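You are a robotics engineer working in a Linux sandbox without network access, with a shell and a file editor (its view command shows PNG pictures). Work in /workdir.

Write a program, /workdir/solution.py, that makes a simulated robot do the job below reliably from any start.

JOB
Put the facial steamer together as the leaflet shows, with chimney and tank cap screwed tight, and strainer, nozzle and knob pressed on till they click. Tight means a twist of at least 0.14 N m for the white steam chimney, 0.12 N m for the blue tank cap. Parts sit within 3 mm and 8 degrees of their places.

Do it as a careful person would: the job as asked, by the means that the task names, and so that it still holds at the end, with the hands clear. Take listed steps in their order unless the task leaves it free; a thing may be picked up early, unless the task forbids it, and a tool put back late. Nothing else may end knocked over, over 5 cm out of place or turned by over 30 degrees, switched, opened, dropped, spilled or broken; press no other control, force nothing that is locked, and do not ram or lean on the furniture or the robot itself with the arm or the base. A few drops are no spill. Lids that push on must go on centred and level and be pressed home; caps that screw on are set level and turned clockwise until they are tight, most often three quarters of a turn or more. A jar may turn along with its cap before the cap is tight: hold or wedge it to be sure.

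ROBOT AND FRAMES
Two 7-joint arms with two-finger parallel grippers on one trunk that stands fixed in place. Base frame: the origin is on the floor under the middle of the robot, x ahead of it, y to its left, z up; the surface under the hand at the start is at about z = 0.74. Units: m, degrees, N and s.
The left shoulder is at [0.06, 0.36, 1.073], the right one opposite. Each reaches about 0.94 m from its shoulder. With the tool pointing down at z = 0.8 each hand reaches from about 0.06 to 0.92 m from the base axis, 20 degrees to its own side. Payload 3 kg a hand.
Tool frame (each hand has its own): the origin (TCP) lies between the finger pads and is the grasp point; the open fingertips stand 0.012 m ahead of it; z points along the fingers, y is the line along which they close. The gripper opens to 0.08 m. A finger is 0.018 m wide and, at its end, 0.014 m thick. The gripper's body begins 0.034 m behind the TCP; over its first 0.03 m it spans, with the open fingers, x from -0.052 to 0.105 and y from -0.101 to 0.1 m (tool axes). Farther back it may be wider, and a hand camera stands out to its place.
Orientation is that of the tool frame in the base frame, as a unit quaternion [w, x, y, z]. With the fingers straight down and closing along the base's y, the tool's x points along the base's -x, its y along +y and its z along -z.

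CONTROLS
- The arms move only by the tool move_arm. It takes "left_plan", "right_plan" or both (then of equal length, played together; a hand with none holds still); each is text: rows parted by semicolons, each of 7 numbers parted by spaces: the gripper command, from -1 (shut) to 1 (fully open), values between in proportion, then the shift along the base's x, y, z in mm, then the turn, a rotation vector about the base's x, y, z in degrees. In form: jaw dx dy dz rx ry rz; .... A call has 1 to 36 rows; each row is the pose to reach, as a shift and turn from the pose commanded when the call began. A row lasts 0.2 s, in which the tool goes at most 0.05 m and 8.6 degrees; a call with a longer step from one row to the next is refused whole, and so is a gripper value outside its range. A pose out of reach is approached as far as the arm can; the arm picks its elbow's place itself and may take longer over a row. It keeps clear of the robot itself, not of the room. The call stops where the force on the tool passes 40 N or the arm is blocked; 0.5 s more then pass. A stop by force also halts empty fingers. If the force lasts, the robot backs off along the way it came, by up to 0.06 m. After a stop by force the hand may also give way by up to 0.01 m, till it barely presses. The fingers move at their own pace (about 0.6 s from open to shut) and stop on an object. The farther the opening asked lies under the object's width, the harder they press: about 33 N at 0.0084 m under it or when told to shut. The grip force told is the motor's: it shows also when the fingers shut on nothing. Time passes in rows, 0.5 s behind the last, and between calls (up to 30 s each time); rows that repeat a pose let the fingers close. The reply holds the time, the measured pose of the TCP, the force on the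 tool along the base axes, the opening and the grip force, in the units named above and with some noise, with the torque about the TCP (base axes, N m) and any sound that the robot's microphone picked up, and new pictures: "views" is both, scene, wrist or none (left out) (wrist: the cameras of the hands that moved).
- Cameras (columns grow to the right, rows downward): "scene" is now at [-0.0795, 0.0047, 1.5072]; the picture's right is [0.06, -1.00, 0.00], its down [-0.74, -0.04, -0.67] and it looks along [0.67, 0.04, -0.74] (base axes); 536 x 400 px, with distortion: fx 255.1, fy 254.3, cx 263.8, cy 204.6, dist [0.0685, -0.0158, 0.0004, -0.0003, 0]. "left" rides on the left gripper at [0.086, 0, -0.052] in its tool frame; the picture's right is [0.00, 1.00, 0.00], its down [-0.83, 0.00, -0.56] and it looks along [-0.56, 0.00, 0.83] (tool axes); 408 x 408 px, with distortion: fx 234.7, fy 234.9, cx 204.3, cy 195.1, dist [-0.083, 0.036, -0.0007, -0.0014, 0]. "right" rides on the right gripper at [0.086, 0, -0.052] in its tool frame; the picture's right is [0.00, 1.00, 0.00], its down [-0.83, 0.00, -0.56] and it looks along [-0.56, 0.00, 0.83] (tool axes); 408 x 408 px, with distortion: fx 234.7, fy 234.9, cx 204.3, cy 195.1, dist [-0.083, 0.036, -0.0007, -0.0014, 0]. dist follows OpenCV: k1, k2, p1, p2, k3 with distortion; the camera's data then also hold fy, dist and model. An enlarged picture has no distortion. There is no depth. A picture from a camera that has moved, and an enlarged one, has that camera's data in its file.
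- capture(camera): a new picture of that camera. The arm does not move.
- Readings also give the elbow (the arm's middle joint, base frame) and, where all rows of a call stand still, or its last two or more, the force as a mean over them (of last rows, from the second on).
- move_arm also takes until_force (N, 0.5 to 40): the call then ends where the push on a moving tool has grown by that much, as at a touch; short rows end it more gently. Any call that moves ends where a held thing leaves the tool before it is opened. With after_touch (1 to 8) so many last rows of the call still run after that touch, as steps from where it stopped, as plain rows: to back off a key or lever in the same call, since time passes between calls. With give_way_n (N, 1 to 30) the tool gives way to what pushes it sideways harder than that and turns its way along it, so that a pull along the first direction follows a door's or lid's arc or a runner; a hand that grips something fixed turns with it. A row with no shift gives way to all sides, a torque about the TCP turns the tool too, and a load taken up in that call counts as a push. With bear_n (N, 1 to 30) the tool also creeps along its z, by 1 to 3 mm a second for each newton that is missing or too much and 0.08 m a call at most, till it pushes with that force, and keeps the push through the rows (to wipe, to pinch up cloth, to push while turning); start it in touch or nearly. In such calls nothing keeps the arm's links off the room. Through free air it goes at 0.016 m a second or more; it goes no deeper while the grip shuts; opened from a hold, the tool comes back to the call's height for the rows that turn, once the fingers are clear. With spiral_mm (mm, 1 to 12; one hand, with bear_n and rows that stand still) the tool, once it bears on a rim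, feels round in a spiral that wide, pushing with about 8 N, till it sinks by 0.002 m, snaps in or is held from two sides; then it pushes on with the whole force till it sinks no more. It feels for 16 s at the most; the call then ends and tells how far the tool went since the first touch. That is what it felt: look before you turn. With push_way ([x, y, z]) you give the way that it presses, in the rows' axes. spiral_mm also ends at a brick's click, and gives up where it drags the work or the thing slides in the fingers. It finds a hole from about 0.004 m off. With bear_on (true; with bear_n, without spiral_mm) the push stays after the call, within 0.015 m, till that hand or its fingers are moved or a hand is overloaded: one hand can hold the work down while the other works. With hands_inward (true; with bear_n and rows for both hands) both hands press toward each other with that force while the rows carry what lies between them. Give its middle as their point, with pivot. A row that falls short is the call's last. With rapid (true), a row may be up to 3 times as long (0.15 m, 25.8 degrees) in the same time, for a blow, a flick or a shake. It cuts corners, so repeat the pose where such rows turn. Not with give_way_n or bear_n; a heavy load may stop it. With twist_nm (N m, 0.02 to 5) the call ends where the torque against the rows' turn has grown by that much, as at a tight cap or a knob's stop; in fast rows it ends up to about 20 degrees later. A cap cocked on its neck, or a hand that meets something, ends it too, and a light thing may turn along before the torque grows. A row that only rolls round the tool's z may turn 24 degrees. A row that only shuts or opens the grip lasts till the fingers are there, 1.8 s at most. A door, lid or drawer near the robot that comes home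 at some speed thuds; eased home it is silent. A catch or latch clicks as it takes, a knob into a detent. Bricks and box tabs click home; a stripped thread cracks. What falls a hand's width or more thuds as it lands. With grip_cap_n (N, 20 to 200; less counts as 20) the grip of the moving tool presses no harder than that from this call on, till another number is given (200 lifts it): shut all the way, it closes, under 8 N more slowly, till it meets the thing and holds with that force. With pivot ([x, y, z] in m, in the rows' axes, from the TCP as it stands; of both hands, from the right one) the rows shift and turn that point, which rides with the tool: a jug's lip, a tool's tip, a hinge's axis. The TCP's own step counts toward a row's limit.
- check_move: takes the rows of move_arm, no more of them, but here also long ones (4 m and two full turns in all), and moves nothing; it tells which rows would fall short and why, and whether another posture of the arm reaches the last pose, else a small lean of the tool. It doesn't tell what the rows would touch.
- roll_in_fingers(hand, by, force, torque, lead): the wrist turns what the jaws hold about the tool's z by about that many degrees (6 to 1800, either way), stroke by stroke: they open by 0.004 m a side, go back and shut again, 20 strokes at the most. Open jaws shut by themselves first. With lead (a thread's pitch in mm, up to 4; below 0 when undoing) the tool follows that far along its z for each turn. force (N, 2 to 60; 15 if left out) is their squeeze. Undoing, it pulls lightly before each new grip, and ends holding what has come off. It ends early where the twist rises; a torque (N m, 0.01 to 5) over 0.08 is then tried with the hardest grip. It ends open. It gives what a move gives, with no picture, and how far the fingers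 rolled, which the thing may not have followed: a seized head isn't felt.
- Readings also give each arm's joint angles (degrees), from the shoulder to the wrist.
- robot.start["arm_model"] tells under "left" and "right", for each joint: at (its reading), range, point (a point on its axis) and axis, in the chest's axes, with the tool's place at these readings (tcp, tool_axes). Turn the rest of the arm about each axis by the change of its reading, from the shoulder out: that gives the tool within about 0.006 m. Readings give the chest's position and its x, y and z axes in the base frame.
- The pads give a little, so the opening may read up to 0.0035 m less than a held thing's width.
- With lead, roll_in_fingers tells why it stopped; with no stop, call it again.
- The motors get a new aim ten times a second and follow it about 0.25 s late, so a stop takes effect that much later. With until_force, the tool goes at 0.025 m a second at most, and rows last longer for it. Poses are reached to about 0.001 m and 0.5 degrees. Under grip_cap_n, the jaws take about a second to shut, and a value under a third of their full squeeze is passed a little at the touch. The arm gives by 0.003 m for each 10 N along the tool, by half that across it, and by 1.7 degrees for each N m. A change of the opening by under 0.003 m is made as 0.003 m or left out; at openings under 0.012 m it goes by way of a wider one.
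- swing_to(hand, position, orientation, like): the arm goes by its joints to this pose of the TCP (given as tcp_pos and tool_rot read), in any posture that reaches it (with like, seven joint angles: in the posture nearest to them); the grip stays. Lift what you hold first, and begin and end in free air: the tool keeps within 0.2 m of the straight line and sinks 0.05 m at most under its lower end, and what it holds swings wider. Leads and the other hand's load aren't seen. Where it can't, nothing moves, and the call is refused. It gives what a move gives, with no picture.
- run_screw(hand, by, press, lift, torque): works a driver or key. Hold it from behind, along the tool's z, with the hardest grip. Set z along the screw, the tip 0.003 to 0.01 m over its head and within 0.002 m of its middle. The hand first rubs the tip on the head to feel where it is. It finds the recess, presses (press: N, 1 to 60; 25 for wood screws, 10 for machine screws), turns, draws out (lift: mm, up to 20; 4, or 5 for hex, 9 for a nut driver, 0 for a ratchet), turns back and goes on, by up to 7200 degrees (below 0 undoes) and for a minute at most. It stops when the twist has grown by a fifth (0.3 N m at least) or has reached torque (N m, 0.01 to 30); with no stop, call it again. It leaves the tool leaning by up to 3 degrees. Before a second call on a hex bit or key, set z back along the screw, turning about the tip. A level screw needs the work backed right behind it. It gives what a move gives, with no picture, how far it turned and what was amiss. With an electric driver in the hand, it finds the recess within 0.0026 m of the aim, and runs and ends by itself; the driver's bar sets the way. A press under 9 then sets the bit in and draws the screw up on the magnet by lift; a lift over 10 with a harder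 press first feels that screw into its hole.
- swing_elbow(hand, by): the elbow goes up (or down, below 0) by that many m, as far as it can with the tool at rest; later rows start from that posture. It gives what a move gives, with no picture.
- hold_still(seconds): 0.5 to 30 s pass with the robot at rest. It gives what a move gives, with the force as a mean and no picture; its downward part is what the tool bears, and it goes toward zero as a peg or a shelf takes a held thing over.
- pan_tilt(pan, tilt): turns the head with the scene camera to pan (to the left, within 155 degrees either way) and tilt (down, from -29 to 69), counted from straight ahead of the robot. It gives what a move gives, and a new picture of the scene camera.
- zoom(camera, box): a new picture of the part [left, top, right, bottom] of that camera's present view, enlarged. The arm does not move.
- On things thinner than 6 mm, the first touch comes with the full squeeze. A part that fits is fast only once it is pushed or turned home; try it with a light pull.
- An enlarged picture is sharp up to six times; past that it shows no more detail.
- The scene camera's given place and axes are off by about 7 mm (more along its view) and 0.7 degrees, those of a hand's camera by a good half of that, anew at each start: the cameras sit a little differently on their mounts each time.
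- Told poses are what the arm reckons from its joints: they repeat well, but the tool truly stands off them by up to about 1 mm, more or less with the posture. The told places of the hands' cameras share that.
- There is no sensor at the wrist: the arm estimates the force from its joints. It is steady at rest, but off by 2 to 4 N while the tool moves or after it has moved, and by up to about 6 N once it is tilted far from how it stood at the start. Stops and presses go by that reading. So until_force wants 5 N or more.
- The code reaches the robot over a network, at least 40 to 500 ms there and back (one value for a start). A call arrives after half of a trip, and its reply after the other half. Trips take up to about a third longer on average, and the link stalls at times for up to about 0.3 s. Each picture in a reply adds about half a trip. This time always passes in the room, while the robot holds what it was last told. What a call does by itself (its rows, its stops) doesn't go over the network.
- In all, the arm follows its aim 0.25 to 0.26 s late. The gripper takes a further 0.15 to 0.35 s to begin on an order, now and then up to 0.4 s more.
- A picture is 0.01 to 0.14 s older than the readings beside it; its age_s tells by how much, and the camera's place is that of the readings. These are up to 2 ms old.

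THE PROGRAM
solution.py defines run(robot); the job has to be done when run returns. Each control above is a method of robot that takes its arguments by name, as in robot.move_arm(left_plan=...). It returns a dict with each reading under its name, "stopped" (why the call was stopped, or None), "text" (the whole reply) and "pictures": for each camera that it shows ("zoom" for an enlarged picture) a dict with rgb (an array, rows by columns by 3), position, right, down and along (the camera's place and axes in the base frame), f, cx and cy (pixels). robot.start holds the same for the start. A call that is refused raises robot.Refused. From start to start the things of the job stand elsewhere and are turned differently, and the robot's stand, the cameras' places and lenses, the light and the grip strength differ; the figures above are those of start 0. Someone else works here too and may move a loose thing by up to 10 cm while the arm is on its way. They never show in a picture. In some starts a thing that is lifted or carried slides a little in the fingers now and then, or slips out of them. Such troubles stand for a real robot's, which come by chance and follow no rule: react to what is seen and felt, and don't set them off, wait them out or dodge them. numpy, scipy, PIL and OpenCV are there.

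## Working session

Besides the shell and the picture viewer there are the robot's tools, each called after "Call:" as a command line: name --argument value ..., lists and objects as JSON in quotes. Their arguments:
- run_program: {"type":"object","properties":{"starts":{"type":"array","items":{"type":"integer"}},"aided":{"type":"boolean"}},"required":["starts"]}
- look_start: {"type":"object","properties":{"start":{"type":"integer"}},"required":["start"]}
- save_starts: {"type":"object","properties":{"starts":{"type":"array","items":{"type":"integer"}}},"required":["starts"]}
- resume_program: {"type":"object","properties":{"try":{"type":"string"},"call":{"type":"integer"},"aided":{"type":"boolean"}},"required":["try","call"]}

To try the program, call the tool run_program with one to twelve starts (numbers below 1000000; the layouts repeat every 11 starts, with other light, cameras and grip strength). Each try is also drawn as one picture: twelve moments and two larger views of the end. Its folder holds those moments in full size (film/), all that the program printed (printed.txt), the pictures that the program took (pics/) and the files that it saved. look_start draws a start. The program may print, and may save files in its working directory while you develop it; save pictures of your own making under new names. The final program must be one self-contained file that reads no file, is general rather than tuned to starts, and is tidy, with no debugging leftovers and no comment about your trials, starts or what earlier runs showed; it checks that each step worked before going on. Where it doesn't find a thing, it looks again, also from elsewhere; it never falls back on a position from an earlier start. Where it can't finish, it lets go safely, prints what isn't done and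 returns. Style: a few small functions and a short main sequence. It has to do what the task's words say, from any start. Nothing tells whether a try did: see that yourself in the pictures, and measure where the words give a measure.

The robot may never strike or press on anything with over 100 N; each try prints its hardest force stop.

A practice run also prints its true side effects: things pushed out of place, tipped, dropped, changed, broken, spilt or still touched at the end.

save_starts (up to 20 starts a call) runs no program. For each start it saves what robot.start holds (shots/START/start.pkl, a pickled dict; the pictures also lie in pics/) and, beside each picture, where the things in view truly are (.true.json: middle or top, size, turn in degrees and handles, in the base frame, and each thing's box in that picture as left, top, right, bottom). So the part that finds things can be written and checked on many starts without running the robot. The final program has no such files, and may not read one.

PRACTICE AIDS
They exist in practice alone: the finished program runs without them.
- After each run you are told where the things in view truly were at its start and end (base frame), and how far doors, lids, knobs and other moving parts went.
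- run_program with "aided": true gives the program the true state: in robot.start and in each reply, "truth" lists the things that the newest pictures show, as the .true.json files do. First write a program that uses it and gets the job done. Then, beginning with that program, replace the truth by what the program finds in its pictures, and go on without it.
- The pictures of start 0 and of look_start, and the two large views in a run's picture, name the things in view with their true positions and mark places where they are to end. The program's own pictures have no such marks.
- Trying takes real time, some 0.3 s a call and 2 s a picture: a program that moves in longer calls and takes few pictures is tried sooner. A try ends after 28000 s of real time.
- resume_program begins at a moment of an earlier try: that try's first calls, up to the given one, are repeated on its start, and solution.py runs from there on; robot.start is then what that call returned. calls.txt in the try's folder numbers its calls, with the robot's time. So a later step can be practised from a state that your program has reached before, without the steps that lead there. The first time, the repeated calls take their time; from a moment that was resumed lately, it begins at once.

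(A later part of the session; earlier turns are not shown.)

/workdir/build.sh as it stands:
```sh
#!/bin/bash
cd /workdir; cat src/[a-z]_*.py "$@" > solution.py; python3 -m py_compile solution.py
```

```bash
cd /workdir && cat src/i_find.py src/j_handle.py; cat dev/trace.py
```

```text
# ---------------------------------------------------------------- finding things

PLAIN, PASSABLE = .24, .16  # merits of a sighting, from its edges, its colour and the number of pictures
LEVELS = (TABLE_LEVEL, 1), (0, .7)  # where a part may lie, on the table or on the base, and what a sighting there is worth


def calibrate(arm):
    """Finds how the hand's camera sits on its mount, and what white looks like to it, from the shut fingers."""
    arm.grip(0)
    view = arm.look(arm.pose[:3, 3], 48)
    view.screens, starts = [], [arm.pose @ shift(0, y, z) for y, z in grid(range(-9, 10, 3), range(-12, 13, 3))]
    rough, share = settle(SHUT_PADS, starts, [view.shrunk(.5)], (4, 4, 4, 0, 0, 0), (2, 1.5, 1, .7, .5, .3))
    if share < LIKELY:
        raise Setback(f"the {arm.side} camera doesn't show its fingers")
    pads = settle(SHUT_PADS, [rough], [view], (4, 4, 4, 0, 0, 0), (.5, .3, .2, .1, .1))[0]
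    arm.mount_error = inverse(view.told) @ arm.pose @ inverse(pads) @ view.told
    white = carry(pads, grid([9], (-11, -10, 10, 11), (-3, 0, 3, 6)))
    arm.white, arm.opening = np.median(tints(sample(view.rgb, view.pixels(white))), 0) - FINGER_COLOUR, 80


def find_base(bench):
    """Looks for the base and the leaflet with the head's camera, turning the head if need be."""
    table = Relief(TABLE_HEIGHT)
    for pan in (0, 25, -25):
        bench.robot.pan_tilt(pan=pan, tilt=47)
        view = View(bench.robot.zoom(camera="scene", box=[108, 80, 428, 320])["pictures"]["zoom"])
        view.white = np.percentile(tints(view.rgb).reshape(-1, 3), (50, 50, 85), 0).diagonal()
        starts = [pose for pose, _ in search(BASE, (0, 0, 0), [view], table, SPINS[range(-60, 61, 8)], breadth=4000)]
        base, share = settle(BASE, starts, [view], (15, 15, 10, .5, .5, 5), (10, 7, 5, 3, 2))
        if share > LIKELY:
            starts = [base @ shift(x, y, TABLE_LEVEL) @ turn(y=-60) for x, y in grid((175, 195), range(-45, 46, 15))]
            leaflet = settle(LEAFLET, starts, [view], (10, 10, 3, 0, 0, 3), (10, 7, 5, 3, 2))[0]
            bench.base = bench.board = levelled(shift(0, 0, TABLE_HEIGHT - TABLE_LEVEL - base[2, 3]) @ base)
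            bench.leaflet = bench.base @ inverse(base) @ leaflet
            return
    raise Setback("the steamer's base is not in sight")


def locate_base(bench, views, starts=None):
    """Fits the base, with what is mounted on it, near where it was. Returns its pose as these pictures have it."""
    steps = sorted(grid((0, -14, 14), (0, -14, 14), (0, -10, 10)), key=length)
    starts = starts or [bench.base @ shift(x, y, 0) @ turn(z=angle) for x, y, angle in steps]
    pose, share = settle(bench.assembly, starts, views, (8, 8, 2, .3, .3, 3), (6, 4, 3, 2, 1.3, .8, .5),
                         bench.things()[1:], enough=SURE)
    if share < LIKELY:
        raise Setback("the steamer's base is not where it was")
    bench.base = levelled(pose)
    return pose


def survey(bench, heading):
    """Takes pictures of the board and the table round it, and finds the base in them."""
    places = [(x * way, y, TABLE_LEVEL) for y, way in zip(range(-440, 441, 220), (1, -1, 1, -1, 1)) for x in (-190, 0, 190)]
    views = sum((observe(bench, place, 380, heading, 460) for place in carry(bench.board, places)), [])
    try:
        locate_base(bench, views)
    except Setback:
        ground = Relief(bench.board[2, 3] + BOARD.high[2], board=bench.board)
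        locate_base(bench, views, [pose for pose, _ in search(BASE, (0, 0, 0), views, ground, SPINS[::8], breadth=2000)])
    if not bench.surveyed:
        bench.board, bench.leaflet = bench.base, bench.base @ inverse(bench.board) @ bench.leaflet
        bench.leaflet = settle(LEAFLET, [bench.leaflet], views, (5, 5, 2, 0, 0, 1), (4, 3, 2, 1.5))[0]
        bench.surveyed = True
    return views


def attitudes_of(part):
    """The ways a part may rest: on either end, tipped over an edge, or on its side."""
    spins = SPINS[:1 if part.solid.round else 90:15]
    tips = [turn(z=heading) @ turn(y=tilt) for heading, tilt in grid(range(0, 360, 90), (12, 22, 32))]
    standing = [tip @ spin for tip in (np.eye(4), DOWN, *tips) for spin in spins]
    return np.array([*standing, *(SPINS[::15] @ turn(y=part.lying) if part.lying else ())])


def steadied(part, pose):
    """The nearest attitude in which the part rests on a level surface."""
    tilt = min((0, part.lying, 180), key=lambda angle: abs(angle - tilt_of(pose)))
    side = bearing(pose[2]) if part.solid.round else 90 * round(bearing(pose[2]) / 90)
    up = (pose @ turn(z=side) @ turn(y=tilt))[:3, 2]
    return frame(Rotation.align_vectors([0, 0, 1], up)[0].as_matrix() @ pose[:3, :3])


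def examine(bench, part, start, views, blurs):
    """The part's pose near the start, at rest on the level unless the pictures tell otherwise; and its share."""
    solid, others = part.solid, bench.things(part)
    free, free_share = settle(solid, [start], views, (8, 8, 3, 8, 8, 15), blurs, others, enough=CLEAR)
    rested = bench.ground().rest(solid, steadied(part, free), carry(free, solid.middle))
    steady, share = settle(solid, rested, views, (8, 8, .6, 0, 0, 15), blurs, others, enough=CLEAR)
    return (steady, share) if share > free_share - .04 else (free, free_share)


def either_end(bench, part, start, views, blurs):
    """The like, for a part that may also be the other way up; it is taken for upright where that is in doubt."""
    found = examine(bench, part, start, views, blurs)
    if part.reversible:
        return found
    flipped, doubt = examine(bench, part, found[0] @ part.flip, views, blurs), -4 if tilt_of(found[0]) > 135 else 4
    return flipped if lead(part.solid, flipped[0], found[0], views, bench.things(part)) > doubt else found


def recognise(bench, part, views, levels):
    """Poses at which the pictures may show the part, the likeliest first, each with its merit."""
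    found, others, ground = [], bench.things(part), bench.ground()
    for level, odds in levels:
        for pose, score in search(part.solid, part.colour, views, ground, attitudes_of(part), others, bench.base[2, 3] + level):
            nearest = best_views(views, part.solid, pose, others)
            pose, share = examine(bench, part, pose, nearest, FAR_BLURS)
            found.append((pose, odds * share ** 2 * score ** .5 * min(len(nearest) / 2, 1), nearest))
    (pose, merit, nearest), *rest = sorted(found, key=lambda entry: -entry[1])
    return [(either_end(bench, part, pose, nearest, FAR_BLURS)[0], merit), *(entry[:2] for entry in rest)]


def track_down(bench, part, views):
    """The part's pose, after a close look at each place where the pictures may show it; or None."""
    best, places = (None, PASSABLE), []
    for pose, _ in recognise(bench, part, views, LEVELS)[:6]:
        place = carry(pose, part.solid.middle)[0]
        if best[1] < PLAIN and all(length(place - other) > 40 for other in places):
            places.append(place)
            close = observe(bench, place, 220, 40, 200) + observe(bench, place, 220, -40, 200)
            best = max([best, *recognise(bench, part, close, LEVELS)], key=lambda entry: entry[1])
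    return best[0]


def take_stock(bench, views):
    """Finds the loose parts: where they were, else where they plainly show, else by looking closer."""
    loose = sorted((part for part in bench.parts if part.state != "done"), key=lambda part: -part.solid.reach)
    for part in loose:
        if part.pose is not None and (nearest := best_views(views, part.solid, part.pose, bench.things(part))):
            pose, share = either_end(bench, part, part.pose, nearest, FAR_BLURS)
            part.pose = pose if share > SURE else None
    for part in loose:
        if part.pose is None and not part.missed:
            pose, merit = recognise(bench, part, views, LEVELS[:1])[0]
            part.pose = pose if merit > PLAIN else None
    for part in loose:
        if part.pose is None:
            part.pose = track_down(bench, part, views)
    for part in loose:
        part.state = "hemmed" if hemmed_in(bench, part) else "loose"
    return all(part.pose is not None for part in loose)


# ---------------------------------------------------------------- handling parts

def approach(arm, part, *poses):
    """Takes the open fingers slowly round a part, stopping at a touch."""
    arm.move(*poses, pace=5, until_force=10)
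    if apart(arm.pose, poses[-1]) > 3:
        raise Setback(f"the fingers met something on the way to the {part.name}")


def pick(bench, part, stance):
    """Takes a part up, looking at it on the way. Leaves it if that shows that it needs another grasp."""
    arm, grasp, relief = stance.arm, stance.grasp, bench.relief(part)
    arm.opening, part.pose = stance.opening, stance.pose
    travel(bench, arm, stance.tool @ shift(0, 0, -STAND_OFF), stance.joints)
    for back, check in ((25, either_end), (0, examine)):
        pose, share = check(bench, part, part.pose, [arm.look(part.middle, 2 * part.solid.reach + 40)], NEAR_BLURS)
        if share < SURE:
            part.pose, part.missed = None, True
            raise Setback(f"the {part.name} is not where it was")
        moved, part.pose = apart(part.pose, pose), pose
        options = [option for option in free_tools(relief, grasp, pose[None], 2.5) if option[2] >= 4]
        if moved > (8 if back else 4) or not options:
            arm.move(stance.tool @ shift(0, 0, -STAND_OFF), pace=15)
            return
        stance.tool, stance.fall, stance.gap, _ = options[0]
        arm.opening = stance.opening
        approach(arm, part, stance.tool @ shift(0, 0, -back))
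    arm.grip(0)
    if abs(arm.width + 1 - grasp.width) > 3.5:
        raise Setback(f"the fingers didn't close on the {part.name} as they should")
    arm.load, arm.grasp, part.state = part, grasp, "loose"
    arm.move(shift(0, 0, 20) @ arm.pose, pace=10)


def look_in_hand(arm):
    """Finds how the part lies in the fingers. Returns the picture, which also shows what is under it."""
    part, inside = arm.load, inverse(arm.grasp.pose)
    view = arm.look(carry(arm.pose @ inside, part.solid.middle / 2)[0], 2 * part.solid.reach + 90)
    starts = [arm.pose @ shift(0, 0, slide) @ turn(y=lean) @ inside for lean, slide in grid((0, -15, 15, -30, 30), (0, 6))]
    part.pose, share = settle(part.solid, starts[:1], [view], (1, .5, 1, .2, 1, .2), NEAR_BLURS[3:], pivot=arm.pose)
    if share < CLEAR:
        slid = settle(part.solid, starts, [view], (2, .5, 4, .2, 8, .2), NEAR_BLURS[1:], pivot=arm.pose, enough=CLEAR)
        part.pose, share = slid if slid[1] > share + .03 else (part.pose, share)
    if share < LIKELY:
        raise Setback(f"the {part.name} doesn't lie in the fingers as it should")
    arm.grasp = Grasp(inverse(part.pose) @ arm.pose, arm.grasp.width)
    return view


def hover(bench, arm, mount):
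    """Carries the part to just over where it goes next. Returns its stance there, and whether that is its seat."""
    part = arm.load
    for _ in range(4):
        route = best_route(bench, part, {(arm, arm.grasp): Stance(arm, arm.grasp, arm.pose, 0, 0, 0, arm.joints)}, mount)
        if not route:
            break
        _, stance, seated = route
        rise = bench.relief(part).lift(stance.pose[None], part.solid.skin(3), SAFE)[0]
        travel(bench, arm, shift(0, 0, max(rise - stance.fall, 0) + 6) @ stance.tool, stance.joints)
        view, goal = look_in_hand(arm), stance.pose
        if seated:
            goal = inverse(bench.base) @ goal
            goal = locate_base(bench, [view]) @ goal
        for option in free_tools(bench.relief(part), arm.grasp, goal[None], 2 + seated * part.guide):
            if apart(shift(0, 0, stance.fall - option[1]) @ option[0], stance.tool) < 6:
                return Stance(arm, arm.grasp, *option, stance.joints), seated
    raise Setback(f"the {part.name} can't be put anywhere as it is held")


def put(bench, arm, mount):
    """Lowers the part onto its seat, feeling for the way in if need be, or onto a free spot; and lets it go."""
    part = arm.load
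    stance, seated = hover(bench, arm, mount)
    above = shift(0, 0, (arm.pose - stance.tool)[2, 3]) @ stance.tool
    arm.clicked = False
    arm.move(above, above, shift(0, 0, -8 * (stance.fall < 2.5)) @ stance.tool, pace=4, until_force=8)
    if seated and (arm.pose - stance.tool)[2, 3] > 2.5 and not arm.clicked:
        arm.play([arm.pose] * 3, bear_n=10, spiral_mm=4, push_way=[0, 0, -1])
        if (arm.pose - stance.tool)[2, 3] > 3 + part.proud and not arm.clicked:
            raise Setback(f"the {part.name} doesn't go in")
    part.pose, part.clicked = stance.pose, arm.clicked
    let_go(arm, stance.opening)
    if seated and np.isinf(inspect(bench, part, arm)):
        raise Setback(f"the {part.name} is not on its seat")


def set_down(bench, arm):
    """Puts what is held on a free spot; just as it hangs, if there is no better way."""
    try:
        put(bench, arm, mount=False)
    except Setback:
        if arm.load:
            spot = next(free_spots(bench.relief(arm.load), bench.board, 60))
            travel(bench, arm, frame(arm.pose[:3, :3], spot + (0, 0, 140)))
            arm.move(frame(arm.pose[:3, :3], spot), pace=5, until_force=8)
            let_go(arm, arm.width + 10)


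def let_go(arm, opening):
    arm.load = None
    arm.grip(opening)
    arm.move(arm.pose @ shift(0, 0, -20), pace=5)
    arm.move(arm.pose @ shift(0, 0, 20 - STAND_OFF), pace=25)


def inspect(bench, part, arm=None):
    """How far above its seat a part sits; infinite if neither that arm nor looks from other sides show it there."""
    place, span = carry(bench.seat(part), part.solid.middle)[0], 2 * part.solid.reach + 90
    for heading in (0, 50, -50):
        views = [arm.look(place, span)] if arm and not heading else observe(bench, place, 200, heading, span)
        seat = locate_base(bench, views) @ shift(*part.seat) if views else bench.seat(part)
        starts, others = [seat @ shift(0, 0, height) for height in (0, 4, 8, 12)], bench.things(part)
        pose, share = settle(part.solid, starts, views, (1, 1, 3, 2, 2, 1), NEAR_BLURS[2:], others)
        *aside, height = carry(inverse(seat) @ pose, part.solid.middle)[0] - part.solid.middle
        sits = np.hypot(*aside) < 2.5 and -3 < height < 3 + 1.5 * part.proud and tilt_of(pose) < 6
        if share > SURE and sits and lead(part.solid, pose @ part.flip, pose, views, others) < 8:
            part.pose, part.state = pose, "seated"
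            return height
    return np.inf


def stand_over(bench, part, arm, tool, joints):
    """Takes the open or shut hand over a seated part. Returns the tool's pose, set right by a look from there."""
    travel(bench, arm, shift(0, 0, 30) @ tool, joints)
    tool, part.pose = inverse(bench.base) @ tool, shift(0, 0, part.proud) @ bench.seat(part)
    locate_base(bench, [arm.look(part.middle, 2 * part.solid.reach + 120)])
    return bench.base @ tool


def press(bench, part):
    """Presses a seated part home with the shut fingers. True once it has clicked."""
    tips = [Grasp(shift(0, 0, part.solid.high[2] + 5) @ DOWN @ turn(y=lean) @ shift(0, 0, -7), 0) for lean in range(-60, 61, 12)]
    options = stances(bench.arms, bench.relief(part), alike(part, bench.seat(part)), tips)
    if not options:
        raise Setback(f"there is no room to press the {part.name}")
    stance = min(options.values(), key=lambda option: option.cost)
    arm, arm.opening, arm.clicked = stance.arm, 0, part.clicked
    tool = stand_over(bench, part, arm, stance.tool, stance.joints)
    for force in (30, 38):
        if not arm.clicked:
            arm.move(shift(0, 0, 8) @ tool, shift(0, 0, -25) @ tool, pace=4, until_force=force)
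    part.clicked = arm.clicked
    arm.move(shift(0, 0, 30) @ tool, pace=10)
    return part.clicked


def widest_stroke(bench, part, grasp):
    """The arm, the tool's pose and the joints from which a part can be turned clockwise, and by how much."""
    relief, tools, options = bench.relief(part), bench.seat(part) @ SPINS[::-15] @ grasp.pose, []
    blocked = np.maximum(relief.lift(tools, BODY, SAFE), relief.lift(tools, fingers(grasp.width + 24), TIGHT)) > 0
    for arm in bench.arms:
        joints, costs = strain(arm, relief, tools)
        costs = np.where(blocked, np.inf, costs + np.clip(relief.lift(tools, BODY, ROOMY) / 4, 0, 3))
        for first, steps in grid(range(len(tools)), (8, 6, 4, 2)):
            run = (first + np.arange(steps + 1)) % len(tools)
            if abs(np.diff(joints[run], axis=0)).max() < 30:
                options.append((costs[run].max() + 40 / steps, arm, tools[first], joints[first], 15 * steps))
    cost, *best = min(options, key=lambda option: option[0], default=[np.inf])
    if np.isinf(cost):
        raise Setback(f"there is no room to turn the {part.name}")
    return best


def screw(bench, part):
    """Turns a seated part clockwise, stroke by stroke. True once it is tight and down on its seat."""
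    grasp = min(grasps_of(part), key=lambda option: option.cost)
    arm, tool, joints, stroke = widest_stroke(bench, part, grasp)
    arm.opening = grasp.width + 16
    tool = stand_over(bench, part, arm, shift(0, 0, part.proud) @ tool, joints)
    approach(arm, part, shift(0, 0, 25) @ tool, tool)

    def resists(angle, twist):
        arm.move(shift(0, 0, (arm.pose - tool)[2, 3]) @ tool)
        arm.control("roll_in_fingers", by=int(angle), force=30, torque=twist, lead=3)
        return "torque" in arm.stopped

    def base_turned():
        before = bench.base
        return abs(bearing((inverse(before) @ locate_base(bench, [arm.look(part.middle, 300)]))[:, 0])) > 3

    run_down = any(resists(stroke, 1.2 * part.twist) for _ in range(720 // stroke))
    tight = run_down and any(resists(10, 2 * part.twist) or base_turned() for _ in range(4))
    let_go(arm, arm.opening)
    return inspect(bench, part, arm) < part.proud / 2 and tight


# ---------------------------------------------------------------- the job

PATIENCE = 70  # moves spent on one part before giving up; a setback counts as several


def advance(bench):
    """Does the next thing that brings the part that is due nearer to being mounted."""
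    due = bench.due()
    for arm in bench.arms:
        if arm.load:
            return put(bench, arm, mount=arm.load is due)
    if due.state != "seated" and (due.pose is None or length((due.pose - bench.seat(due))[:3] @ (*due.solid.middle, 1)) < 15):
        inspect(bench, due)
    if due.pose is None:
        raise Setback(f"the {due.name} is not in sight")
    if due.state == "seated":
        if not due.fastening or {"screw": screw, "click": press}[due.fastening](bench, due):
            return bench.finish(due)
        raise Setback(f"the {due.name} is not fast yet")
    for part in [part for part in bench.parts if part.state == "hemmed"] + [due]:
        if choice := next_pick(bench, part):
            return pick(bench, *choice)
    due.pose, due.missed = None, True
    raise Setback(f"no grasp reaches the {due.name}")


def clear_hands(bench):
    """Sets down what is held, and takes the hands away from the things."""
    for arm in bench.arms:
        if arm.load:
            set_down(bench, arm)
        elif apart(arm.pose, arm.home) > 30:
            let_go(arm, arm.width + 10)
    for arm in bench.arms:
        travel(bench, arm, arm.home)


def get_bearings(bench):
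    """Finds out where everything is, at the start and after a setback; from other sides too if a part is missing."""
    clear_hands(bench)
    if bench.board is None:
        for arm in bench.arms:
            calibrate(arm)
        find_base(bench)
    for heading in (0, 50, -50):
        if take_stock(bench, survey(bench, heading)):
            break


def run(robot):
    bench, effort, in_doubt = Bench(robot), Counter(), True
    while (due := bench.due()) and effort[due] < PATIENCE:
        effort[due] += 1
        try:
            if in_doubt:
                get_bearings(bench)
                effort[due] += PATIENCE // 4 * (due.pose is None)
            in_doubt = False
            advance(bench)
        except (Setback, robot.Refused) as trouble:
            print("Setback:", trouble)
            effort[due], in_doubt = effort[due] + PATIENCE // 10, True
            for arm in bench.arms:
                arm.ill_tried.append(arm.goal)
    try:
        clear_hands(bench)
    except (Setback, robot.Refused) as trouble:
        print("The hands may not be clear:", trouble)
    undone = [part.name for part in bench.parts if part.state != "done"]
    print("Not done: " + ", ".join(undone) if undone else "The steamer is assembled.")


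import sys as _sys, pickle as _pickle, time as _time, json as _json, traceback as _tb, os as _os
_S = dict(n=0, t=0, pics=0, fits=[], views={}, cps={}, bench=None, depth=0)
def _short(part): return part.name.split()[-1] if 'boiler' not in part.name else 'boiler'
def _say(*a): print('%3d %4.0fs' % (_S['n'], _S['t']), *a, flush=True)
def _p(P): return '%s t%.0f' % (P[:3, 3].round(1), tilt_of(P))
class _Spy:
    def __init__(s, robot): s._r = robot; s.start = robot.start; s.Refused = robot.Refused
    def __getattr__(s, n):
        def f(**k):
            _S['n'] += 1
            r = getattr(s._r, n)(**k); _S['t'] = r.get('time_s', _S['t'])
            if n == 'zoom': _S['pics'] += 1; r['pictures']['zoom']['_i'] = _S['pics'] - 1
            side = k.get('hand') or ('left' if 'left_plan' in k else 'right')
            extra = [l for l in r.get('text', '').split('\n') if l.split(':')[0] in ('heard', 'fingers rolled', 'strokes')]
            if n not in ('zoom', 'pan_tilt') and (r.get('stopped') or extra or n != 'move_arm' or 'spiral_mm' in k):
                _say('     ', n, side[0], {a: b for a, b in k.items() if 'plan' not in a and a not in ('hand', 'like', 'orientation')},
                     np.array(r[side + '_tcp_pos']) * 1000, 'F', r[side + '_force'], 'T', r[side + '_wrist_torque'][2], 'w', round(r[side + '_width'] * 1000, 1),
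                     'j7', r[side + '_joint angles'][6], (r.get('stopped') or '').replace('the force on the tool changed by as much as was asked', 'TOUCH').split('; the commanded')[0][-130:], extra)
            return r
        return f
_vi = View.__init__
def _vinit(s, picture, *a, **k): _vi(s, picture, *a, **k); s.index = picture.get('_i')
View.__init__ = _vinit
def _name(solid):
    for p in (_S['bench'].parts if _S['bench'] else []):
        if p.solid is solid: return _short(p)
    if solid is SHUT_PADS: return 'pads'
    if solid is LEAFLET: return 'leaflet'
    if solid is BLOCK: return 'block'
    return 'base%d' % sum(p.state == 'done' for p in _S['bench'].parts)
_settle = settle
def settle(solid, starts, views, spread, blurs, others=(), **k):
    r = _settle(solid, starts, views, spread, blurs, others, **k)
    for v in views: _S['views'].setdefault(v.index, (v.camera, [p for _, p in v.screens], v.white))
    _S['fits'].append(dict(n=_S['n'], by=_sys._getframe(1).f_code.co_name, name=_name(solid), views=[v.index for v in views], starts=list(starts)[:1], pose=r[0], share=r[1],
                           others=[(_name(s), p) for s, p in others]))
    if _S['fits'][-1]['by'] in ('locate_base', 'look_in_hand', 'inspect', 'calibrate'):
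        d = inverse(starts[0]) @ r[0]
        _say('     fit', len(_S['fits']) - 1, _S['fits'][-1]['by'], _name(solid), 'pic', _S['fits'][-1]['views'][-1:], '%.2f' % r[1], 'moved', (carry(r[0], solid.middle) - carry(starts[0], solid.middle))[0].round(1),
             Rotation.from_matrix(r[0][:3, :3] @ starts[0][:3, :3].T).as_rotvec(degrees=True).round(1))
    return r
def _looks(f):
    def g(bench, part, start, views, blurs):
        r = f(bench, part, start, views, blurs)
        if _sys._getframe(1).f_code.co_name == 'pick': _say('     fit', len(_S['fits']) - 1, 'look', _short(part), 'pic', views[0].index, '%.2f' % r[1], _p(r[0]), 'moved %.1f' % apart(start, r[0]))
        return r
    return g
either_end, examine = _looks(either_end), _looks(examine)
_recognise = recognise
def recognise(bench, part, views, levels):
    r = _recognise(bench, part, views, levels)
    _say('   found', _short(part), len(views), '|'.join(' %s t%.0f %.2f ' % (carry(p, part.solid.middle)[0].round(), tilt_of(p), s) for p, s in r[:2]))
    return r
def _desc(st): return '%s lean%.0f z%.0f w%.0f tilt%.0f gap%d fall%.0f cost%.1f' % (st.arm.side[0], np.degrees(np.arctan2(-st.grasp.pose[0, 2], -st.grasp.pose[2, 2])), st.grasp.pose[2, 3], st.grasp.width, 180 - tilt_of(st.tool), st.gap, st.fall, st.cost)
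_pick = pick
def pick(bench, part, stance):
    _say('PICK', _short(part), _p(part.pose), _desc(stance), 'cpu %.0f' % _time.process_time()); _pick(bench, part, stance); _say('     width %.1f' % stance.arm.width, 'held' if stance.arm.load else 'LEFT')
_hover = hover
def hover(bench, arm, mount):
    r = _hover(bench, arm, mount); _say('PUT', _short(arm.load), 'seat' if r[1] else 'spot', _p(r[0].pose), _desc(r[0]), 'tool', r[0].tool[:3, 3].round(1)); return r
_inspect = inspect
def inspect(bench, part, arm=None):
    r = _inspect(bench, part, arm); _say('SEATED', _short(part), 'height %.1f' % r); return r
def _state(b):
    return dict(base=b.base, board=b.board, leaflet=b.leaflet, surveyed=b.surveyed, parts=[(p.pose, p.state, p.clicked) for p in b.parts],
                arms=[dict({k: v for k, v in a.__dict__.items() if k not in ('robot', 'load', 'grasp', 'chain', 'lens')}, load=a.load and b.parts.index(a.load), loaded=bool(a.load), grasp=a.grasp and (a.grasp.pose, a.grasp.width)) for a in b.arms])
def _dump(): _pickle.dump({k: _S[k] for k in ('fits', 'views', 'cps', 'start')}, open('log.pkl', 'wb'))
_advance = advance
def advance(bench):
    _S['cps'][_S['n']] = _state(bench); _dump()
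    _advance(bench)
_get_bearings = get_bearings
def get_bearings(bench):
    if _S.pop('resumed', 0): return
    _say('BEARINGS'); _get_bearings(bench)
    _say('   stock', _p(bench.base), 'yaw %.1f' % bearing(bench.base[:, 0]), [(_short(p), p.state if p.pose is not None else 'LOST') for p in bench.parts if p.state not in ('loose', 'done') or p.state != 'done' and p.pose is None], 'cpu %.0f' % _time.process_time())
_binit = Bench.__init__
def _bench_init(b, robot):
    _S['bench'] = b
    if robot.start['time_s'] > 0:
        run_, call = _json.load(open('/workdir/dev/resume.json')); L = _pickle.load(open(f'/workdir/runs/{run_}/log.pkl', 'rb'))
        robot.start = L['start']; _binit(b, robot); st = L['cps'][call]; _S['n'] = call; _S['resumed'] = 1
        b.base, b.board, b.leaflet, b.surveyed = st['base'], st['board'], st['leaflet'], st['surveyed']
        for p, x in zip(b.parts, st['parts']): p.pose, p.state, p.clicked = x
        b.assembly = b.assembled([p for p in b.parts if p.state == 'done'])
        for a, x in zip(b.arms, st['arms']):
            a.__dict__.update(x); a.load = b.parts[x['load']] if x['loaded'] else None; a.grasp = x['grasp'] and Grasp(*x['grasp'])
    else: _binit(b, robot)
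    _S['start'] = robot.start
Bench.__init__ = _bench_init
_run = run
def run(robot):
    old = _sys.stdout; _sys.stdout = open('out.txt', 'w'); np.set_printoptions(suppress=True, precision=1, linewidth=250, legacy='1.25')
    try: _run(_Spy(robot))
    except Exception: _tb.print_exc(file=_sys.stdout)
    _say('END cpu %.0f pics %d' % (_time.process_time(), _S['pics'])); _dump(); _sys.stdout.close(); _sys.stdout = old
    print(*[l for l in open('out.txt') if l.startswith(('Setback', 'Not done', 'The steamer', 'Trace')) or ' END ' in l], sep='')
```

```bash
cd /workdir && cp -r src old/src_1520 && ./build.sh dev/trace.py && tail -3 solution.py | cut -c1-120 && grep -c stress solution.py
```

```text
    except Exception: _tb.print_exc(file=_sys.stdout)
    _say('END cpu %.0f pics %d' % (_time.process_time(), _S['pics'])); _dump(); _sys.stdout.close(); _sys.stdout = old
    print(*[l for l in open('out.txt') if l.startswith(('Setback', 'Not done', 'The steamer', 'Trace')) or ' END ' in l]
0
```

Call:
run_program --starts '[37,40,42,43,46,47]'

```text
start 37: the program ran to its end; ended at 832 s after 314 calls; force stops 0; side effects: none; picture: runs/018_start37/film.png
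truly, at the start (base frame, m): steel boiler cup middle [0.543, 0.261, 0.772], turned -99.0 degrees; blue scale filter middle [0.556, 0.19, 0.779], turned -50.0 degrees; orange seal ring middle [0.586, 0.416, 0.749], turned 117.0 degrees; gold aroma basket middle [0.632, 0.165, 0.761], turned 115.0 degrees; red aroma stone middle [0.652, 0.311, 0.765], turned -140.0 degrees; flared face hood middle [0.918, 0.327, 0.781], turned -54.0 degrees; blue water tank middle [0.702, -0.162, 0.792], turned 179.0 degrees; yellow measuring cup middle [0.504, 0.02, 0.756], turned 86.0 degrees; rose oil vial middle [0.851, -0.267, 0.776], turned -134.0 degrees; white steam chimney middle [0.748, 0.257, 0.775], turned 123.0 degrees; pink steam nozzle middle [0.686, 0.44, 0.758], turned -109.0 degrees; grey tank strainer middle [0.713, -0.436, 0.757], turned -129.0 degrees; blue tank cap middle [0.451, -0.119, 0.753], turned -148.0 degrees; black steam knob middle [0.635, -0.379, 0.756], turned 63.0 degrees; steamer base middle [0.687, 0.01, 0.776], turned -90.0 degrees; steamer board middle [0.697, 0.01, 0.761], turned -90.0 degrees
truly, at the end (base frame, m): steel boiler cup middle [0.703, 0.057, 0.792], turned -165.0 degrees; blue scale filter middle [0.704, 0.057, 0.803], turned -96.0 degrees; orange seal ring middle [0.703, 0.058, 0.809], turned 89.0 degrees; gold aroma basket middle [0.704, 0.058, 0.884], turned 101.0 degrees; red aroma stone middle [0.703, 0.058, 0.891], turned -179.0 degrees; flared face hood middle [0.704, 0.058, 0.93], turned -65.0 degrees; blue water tank middle [0.711, -0.047, 0.817], turned -90.0 degrees; yellow measuring cup middle [0.646, 0.0, 0.801], turned -168.0 degrees; rose oil vial middle [0.644, 0.085, 0.807], turned -169.0 degrees; white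 steam chimney middle [0.703, 0.058, 0.841], turned -113.0 degrees; pink steam nozzle middle [0.703, 0.058, 0.897], turned -169.0 degrees; blue tank cap middle [0.711, -0.047, 0.862], turned 63.0 degrees; black steam knob middle [0.642, -0.056, 0.802], turned -12.0 degrees
The steamer is assembled.
314  832s END cpu 231 pics 86

start 40: the program ran to its end; ended at 1233 s after 437 calls; force stops 0; side effects: none; picture: runs/018_start40/film.png
truly, at the start (base frame, m): steel boiler cup middle [0.48, 0.276, 0.77], turned 10.0 degrees; blue scale filter middle [0.658, 0.352, 0.771], turned 29.0 degrees; orange seal ring middle [0.514, 0.073, 0.752], turned -29.0 degrees; gold aroma basket middle [0.766, 0.016, 0.761], turned 14.0 degrees; red aroma stone middle [0.519, 0.141, 0.765], turned -79.0 degrees; flared face hood middle [0.795, 0.222, 0.789], turned 113.0 degrees; blue water tank middle [0.76, -0.063, 0.792], turned -39.0 degrees; yellow measuring cup middle [0.59, -0.266, 0.768], turned -55.0 degrees; rose oil vial middle [0.587, -0.524, 0.768], turned -31.0 degrees; white steam chimney middle [0.634, 0.224, 0.775], turned 126.0 degrees; pink steam nozzle middle [0.651, 0.112, 0.766], turned -34.0 degrees; grey tank strainer middle [0.746, -0.382, 0.761], turned -28.0 degrees; blue tank cap middle [0.672, -0.494, 0.758], turned 80.0 degrees; black steam knob middle [0.735, -0.296, 0.756], turned 159.0 degrees; steamer base middle [0.637, -0.09, 0.776], turned -90.0 degrees; steamer board middle [0.647, -0.09, 0.761], turned -90.0 degrees
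truly, at the end (base frame, m): steel boiler cup middle [0.654, -0.042, 0.792], turned -55.0 degrees; blue scale filter middle [0.655, -0.041, 0.803], turned -31.0 degrees; orange seal ring middle [0.654, -0.043, 0.809], turned -48.0 degrees; gold aroma basket middle [0.654, -0.042, 0.884], turned 68.0 degrees; red aroma stone middle [0.654, -0.042, 0.891], turned -120.0 degrees; flared face hood middle [0.654, -0.043, 0.93], turned 73.0 degrees; blue water tank middle [0.663, -0.148, 0.817], turned -90.0 degrees; yellow measuring cup middle [0.597, -0.101, 0.801], turned -19.0 degrees; rose oil vial middle [0.595, -0.017, 0.807], turned -50.0 degrees; white steam chimney middle [0.654, -0.043, 0.841], turned 45.0 degrees; pink steam nozzle middle [0.654, -0.043, 0.897], turned -60.0 degrees; blue tank cap middle [0.663, -0.148, 0.862], turned -74.0 degrees; black steam knob middle [0.594, -0.157, 0.802], turned 179.0 degrees
Setback: it slipped out of the fingers
Setback: it slipped out of the fingers
The steamer is assembled.
437 1233s END cpu 316 pics 129

start 42: the program ran to its end; ended at 1176 s after 366 calls; force stops 0; side effects: none; picture: runs/018_start42/film.png
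truly, at the start (base frame, m): steel boiler cup middle [0.53, 0.309, 0.77], turned -169.0 degrees; blue scale filter middle [0.648, 0.43, 0.779], turned -70.0 degrees; orange seal ring middle [0.546, 0.493, 0.752], turned -91.0 degrees; gold aroma basket middle [0.672, 0.36, 0.761], turned -113.0 degrees; red aroma stone middle [0.705, 0.572, 0.757], turned -111.0 degrees; flared face hood middle [0.817, 0.502, 0.789], turned 61.0 degrees; blue water tank middle [0.65, -0.245, 0.79], turned 46.0 degrees; yellow measuring cup middle [0.565, -0.159, 0.768], turned 121.0 degrees; rose oil vial middle [0.664, 0.0, 0.776], turned 36.0 degrees; white steam chimney middle [0.755, 0.334, 0.775], turned 104.0 degrees; pink steam nozzle middle [0.816, 0.167, 0.766], turned -94.0 degrees; grey tank strainer middle [0.796, 0.078, 0.761], turned 51.0 degrees; blue tank cap middle [0.795, -0.145, 0.761], turned -15.0 degrees; black steam knob middle [0.812, -0.236, 0.755], turned 171.0 degrees; steamer base middle [0.687, 0.16, 0.776], turned -90.0 degrees; steamer board middle [0.697, 0.16, 0.761], turned -90.0 degrees
truly, at the end (base frame, m): steel boiler cup middle [0.705, 0.208, 0.792], turned 179.0 degrees; blue scale filter middle [0.705, 0.207, 0.803], turned -72.0 degrees; orange seal ring middle [0.704, 0.208, 0.809], turned -87.0 degrees; gold aroma basket middle [0.705, 0.208, 0.884], turned -116.0 degrees; red aroma stone middle [0.705, 0.209, 0.891], turned -121.0 degrees; flared face hood middle [0.704, 0.209, 0.93], turned 15.0 degrees; blue water tank middle [0.711, 0.103, 0.817], turned 179.0 degrees; yellow measuring cup middle [0.646, 0.151, 0.801], turned 106.0 degrees; rose oil vial middle [0.646, 0.237, 0.807], turned -19.0 degrees; white steam chimney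 middle [0.704, 0.208, 0.841], turned 80.0 degrees; pink steam nozzle middle [0.704, 0.208, 0.897], turned -133.0 degrees; grey tank strainer middle [0.711, 0.103, 0.853], turned -147.0 degrees; blue tank cap middle [0.711, 0.103, 0.862], turned -150.0 degrees; black steam knob middle [0.642, 0.095, 0.802], turned -102.0 degrees
The steamer is assembled.
366 1176s END cpu 310 pics 106

start 43: the program ran to its end; ended at 1474 s after 550 calls; force stops 0; side effects: none; picture: runs/018_start43/film.png
truly, at the start (base frame, m): steel boiler cup middle [0.59, 0.223, 0.772], turned 115.0 degrees; blue scale filter middle [0.409, 0.078, 0.771], turned -125.0 degrees; orange seal ring middle [0.598, 0.458, 0.744], turned 49.0 degrees; gold aroma basket middle [0.462, 0.296, 0.756], turned 108.0 degrees; red aroma stone middle [0.668, 0.284, 0.765], turned -153.0 degrees; flared face hood middle [0.88, 0.341, 0.779], turned -154.0 degrees; blue water tank middle [0.779, -0.249, 0.792], turned -20.0 degrees; yellow measuring cup middle [0.476, -0.168, 0.764], turned -176.0 degrees; rose oil vial middle [0.623, -0.26, 0.776], turned 105.0 degrees; white steam chimney middle [0.747, 0.2, 0.795], turned -90.0 degrees; pink steam nozzle middle [0.58, 0.361, 0.766], turned -162.0 degrees; grey tank strainer middle [0.895, -0.291, 0.753], turned 13.0 degrees; blue tank cap middle [0.876, -0.394, 0.753], turned -142.0 degrees; black steam knob middle [0.564, -0.215, 0.756], turned -167.0 degrees; steamer base middle [0.637, 0.01, 0.776], turned -90.0 degrees; steamer board middle [0.647, 0.01, 0.761], turned -90.0 degrees
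truly, at the end (base frame, m): steel boiler cup middle [0.654, 0.057, 0.792], turned 70.0 degrees; blue scale filter middle [0.654, 0.056, 0.803], turned -155.0 degrees; orange seal ring middle [0.653, 0.057, 0.809], turned 25.0 degrees; gold aroma basket middle [0.653, 0.057, 0.884], turned 1.0 degrees; red aroma stone middle [0.653, 0.057, 0.891], turned -176.0 degrees; flared face hood middle [0.653, 0.057, 0.93], turned -168.0 degrees; blue water tank middle [0.663, -0.047, 0.817], turned 91.0 degrees; yellow measuring cup middle [0.596, -0.001, 0.801], turned -10.0 degrees; rose oil vial middle [0.595, 0.083, 0.807], turned 125.0 degrees; white steam chimney middle [0.653, 0.057, 0.841], turned 76.0 degrees; pink steam nozzle middle [0.653, 0.057, 0.897], turned 135.0 degrees; blue tank cap middle [0.663, -0.047, 0.862], turned 98.0 degrees; black steam knob middle [0.594, -0.058, 0.802], turned -150.0 degrees
Setback: the pink steam nozzle is not on its seat
Setback: the pink steam nozzle is not where it was
The steamer is assembled.
550 1474s END cpu 353 pics 181

start 46: the program ran to its end; ended at 1357 s after 459 calls; force stops 1, the hardest at 40 N; side effects: none; picture: runs/018_start46/film.png
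truly, at the start (base frame, m): steel boiler cup middle [0.591, 0.323, 0.772], turned -17.0 degrees; blue scale filter middle [0.502, 0.499, 0.771], turned -95.0 degrees; orange seal ring middle [0.589, 0.494, 0.744], turned 115.0 degrees; gold aroma basket middle [0.354, 0.301, 0.753], turned 20.0 degrees; red aroma stone middle [0.713, 0.495, 0.757], turned -49.0 degrees; flared face hood middle [0.885, 0.426, 0.778], turned 151.0 degrees; blue water tank middle [0.504, -0.063, 0.792], turned 17.0 degrees; yellow measuring cup middle [0.778, -0.152, 0.768], turned -81.0 degrees; rose oil vial middle [0.539, -0.295, 0.776], turned -55.0 degrees; white steam chimney middle [0.488, 0.045, 0.77], turned 27.0 degrees; pink steam nozzle middle [0.419, 0.146, 0.758], turned 30.0 degrees; grey tank strainer middle [0.734, -0.32, 0.76], turned -110.0 degrees; blue tank cap middle [0.595, -0.097, 0.761], turned -41.0 degrees; black steam knob middle [0.742, 0.015, 0.756], turned 76.0 degrees; steamer base middle [0.637, 0.06, 0.776], turned -90.0 degrees; steamer board middle [0.647, 0.06, 0.761], turned -90.0 degrees
truly, at the end (base frame, m): steel boiler cup middle [0.653, 0.108, 0.792], turned -54.0 degrees; blue scale filter middle [0.653, 0.11, 0.803], turned -166.0 degrees; orange seal ring middle [0.653, 0.108, 0.809], turned 99.0 degrees; red aroma stone middle [0.654, 0.107, 0.891], turned -50.0 degrees; flared face hood middle [0.653, 0.108, 0.93], turned 180.0 degrees; blue water tank middle [0.663, 0.002, 0.817], turned 1.0 degrees; yellow measuring cup middle [0.597, 0.049, 0.801], turned -123.0 degrees; rose oil vial middle [0.594, 0.134, 0.807], turned 74.0 degrees; white steam chimney middle [0.653, 0.108, 0.841], turned -85.0 degrees; pink steam nozzle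 middle [0.653, 0.108, 0.897], turned 84.0 degrees; blue tank cap middle [0.663, 0.002, 0.862], turned 129.0 degrees; black steam knob middle [0.594, -0.008, 0.802], turned 45.0 degrees
Setback: it slipped out of the fingers
Setback: it slipped out of the fingers
The steamer is assembled.
459 1357s END cpu 309 pics 136

start 47: the program ran to its end; ended at 2351 s after 845 calls; force stops 0; side effects: none; picture: runs/018_start47/film.png
truly, at the start (base frame, m): steel boiler cup middle [0.749, 0.014, 0.772], turned -4.0 degrees; blue scale filter middle [0.499, 0.124, 0.779], turned 96.0 degrees; orange seal ring middle [0.515, 0.241, 0.752], turned -13.0 degrees; gold aroma basket middle [0.595, 0.274, 0.761], turned -113.0 degrees; red aroma stone middle [0.74, 0.175, 0.765], turned -159.0 degrees; flared face hood middle [0.707, 0.324, 0.789], turned -145.0 degrees; blue water tank middle [0.678, -0.463, 0.784], turned -162.0 degrees; yellow measuring cup middle [0.658, -0.357, 0.768], turned -139.0 degrees; rose oil vial middle [0.781, -0.105, 0.776], turned -100.0 degrees; white steam chimney middle [0.867, 0.249, 0.767], turned 33.0 degrees; pink steam nozzle middle [0.644, 0.14, 0.766], turned 139.0 degrees; grey tank strainer middle [0.777, -0.414, 0.761], turned 56.0 degrees; blue tank cap middle [0.482, -0.238, 0.759], turned -59.0 degrees; black steam knob middle [0.445, 0.011, 0.748], turned -59.0 degrees; steamer base middle [0.637, -0.04, 0.776], turned -90.0 degrees; steamer board middle [0.647, -0.04, 0.761], turned -90.0 degrees
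truly, at the end (base frame, m): steel boiler cup middle [0.652, 0.007, 0.792], turned 11.0 degrees; blue scale filter middle [0.651, 0.006, 0.803], turned 56.0 degrees; orange seal ring middle [0.652, 0.008, 0.809], turned 14.0 degrees; gold aroma basket middle [0.653, 0.008, 0.884], turned -159.0 degrees; red aroma stone middle [0.653, 0.008, 0.891], turned -179.0 degrees; flared face hood middle [0.707, 0.324, 0.789], turned -145.0 degrees; blue water tank middle [0.663, -0.097, 0.817], turned -89.0 degrees; yellow measuring cup middle [0.596, -0.052, 0.801], turned 161.0 degrees; rose oil vial middle [0.76, -0.081, 0.76], turned -141.0 degrees; white steam chimney middle [0.652, 0.008, 0.841], turned -115.0 degrees; pink steam nozzle middle [0.652, 0.008, 0.897], turned 124.0 degrees; blue tank cap middle [0.663, -0.097, 0.862], turned 46.0 degrees; black steam knob middle [0.594, -0.107, 0.802], turned -153.0 degrees
Setback: it slipped out of the fingers
Setback: no grasp reaches the rose oil vial
Setback: no grasp reaches the rose oil vial
Setback: no grasp reaches the rose oil vial
Setback: no grasp reaches the rose oil vial
Setback: no grasp reaches the rose oil vial
Setback: no grasp reaches the rose oil vial
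Setback: no grasp reaches the rose oil vial
Setback: no grasp reaches the rose oil vial
Not done: rose oil vial, flared face hood
845 2351s END cpu 614 pics 310
```

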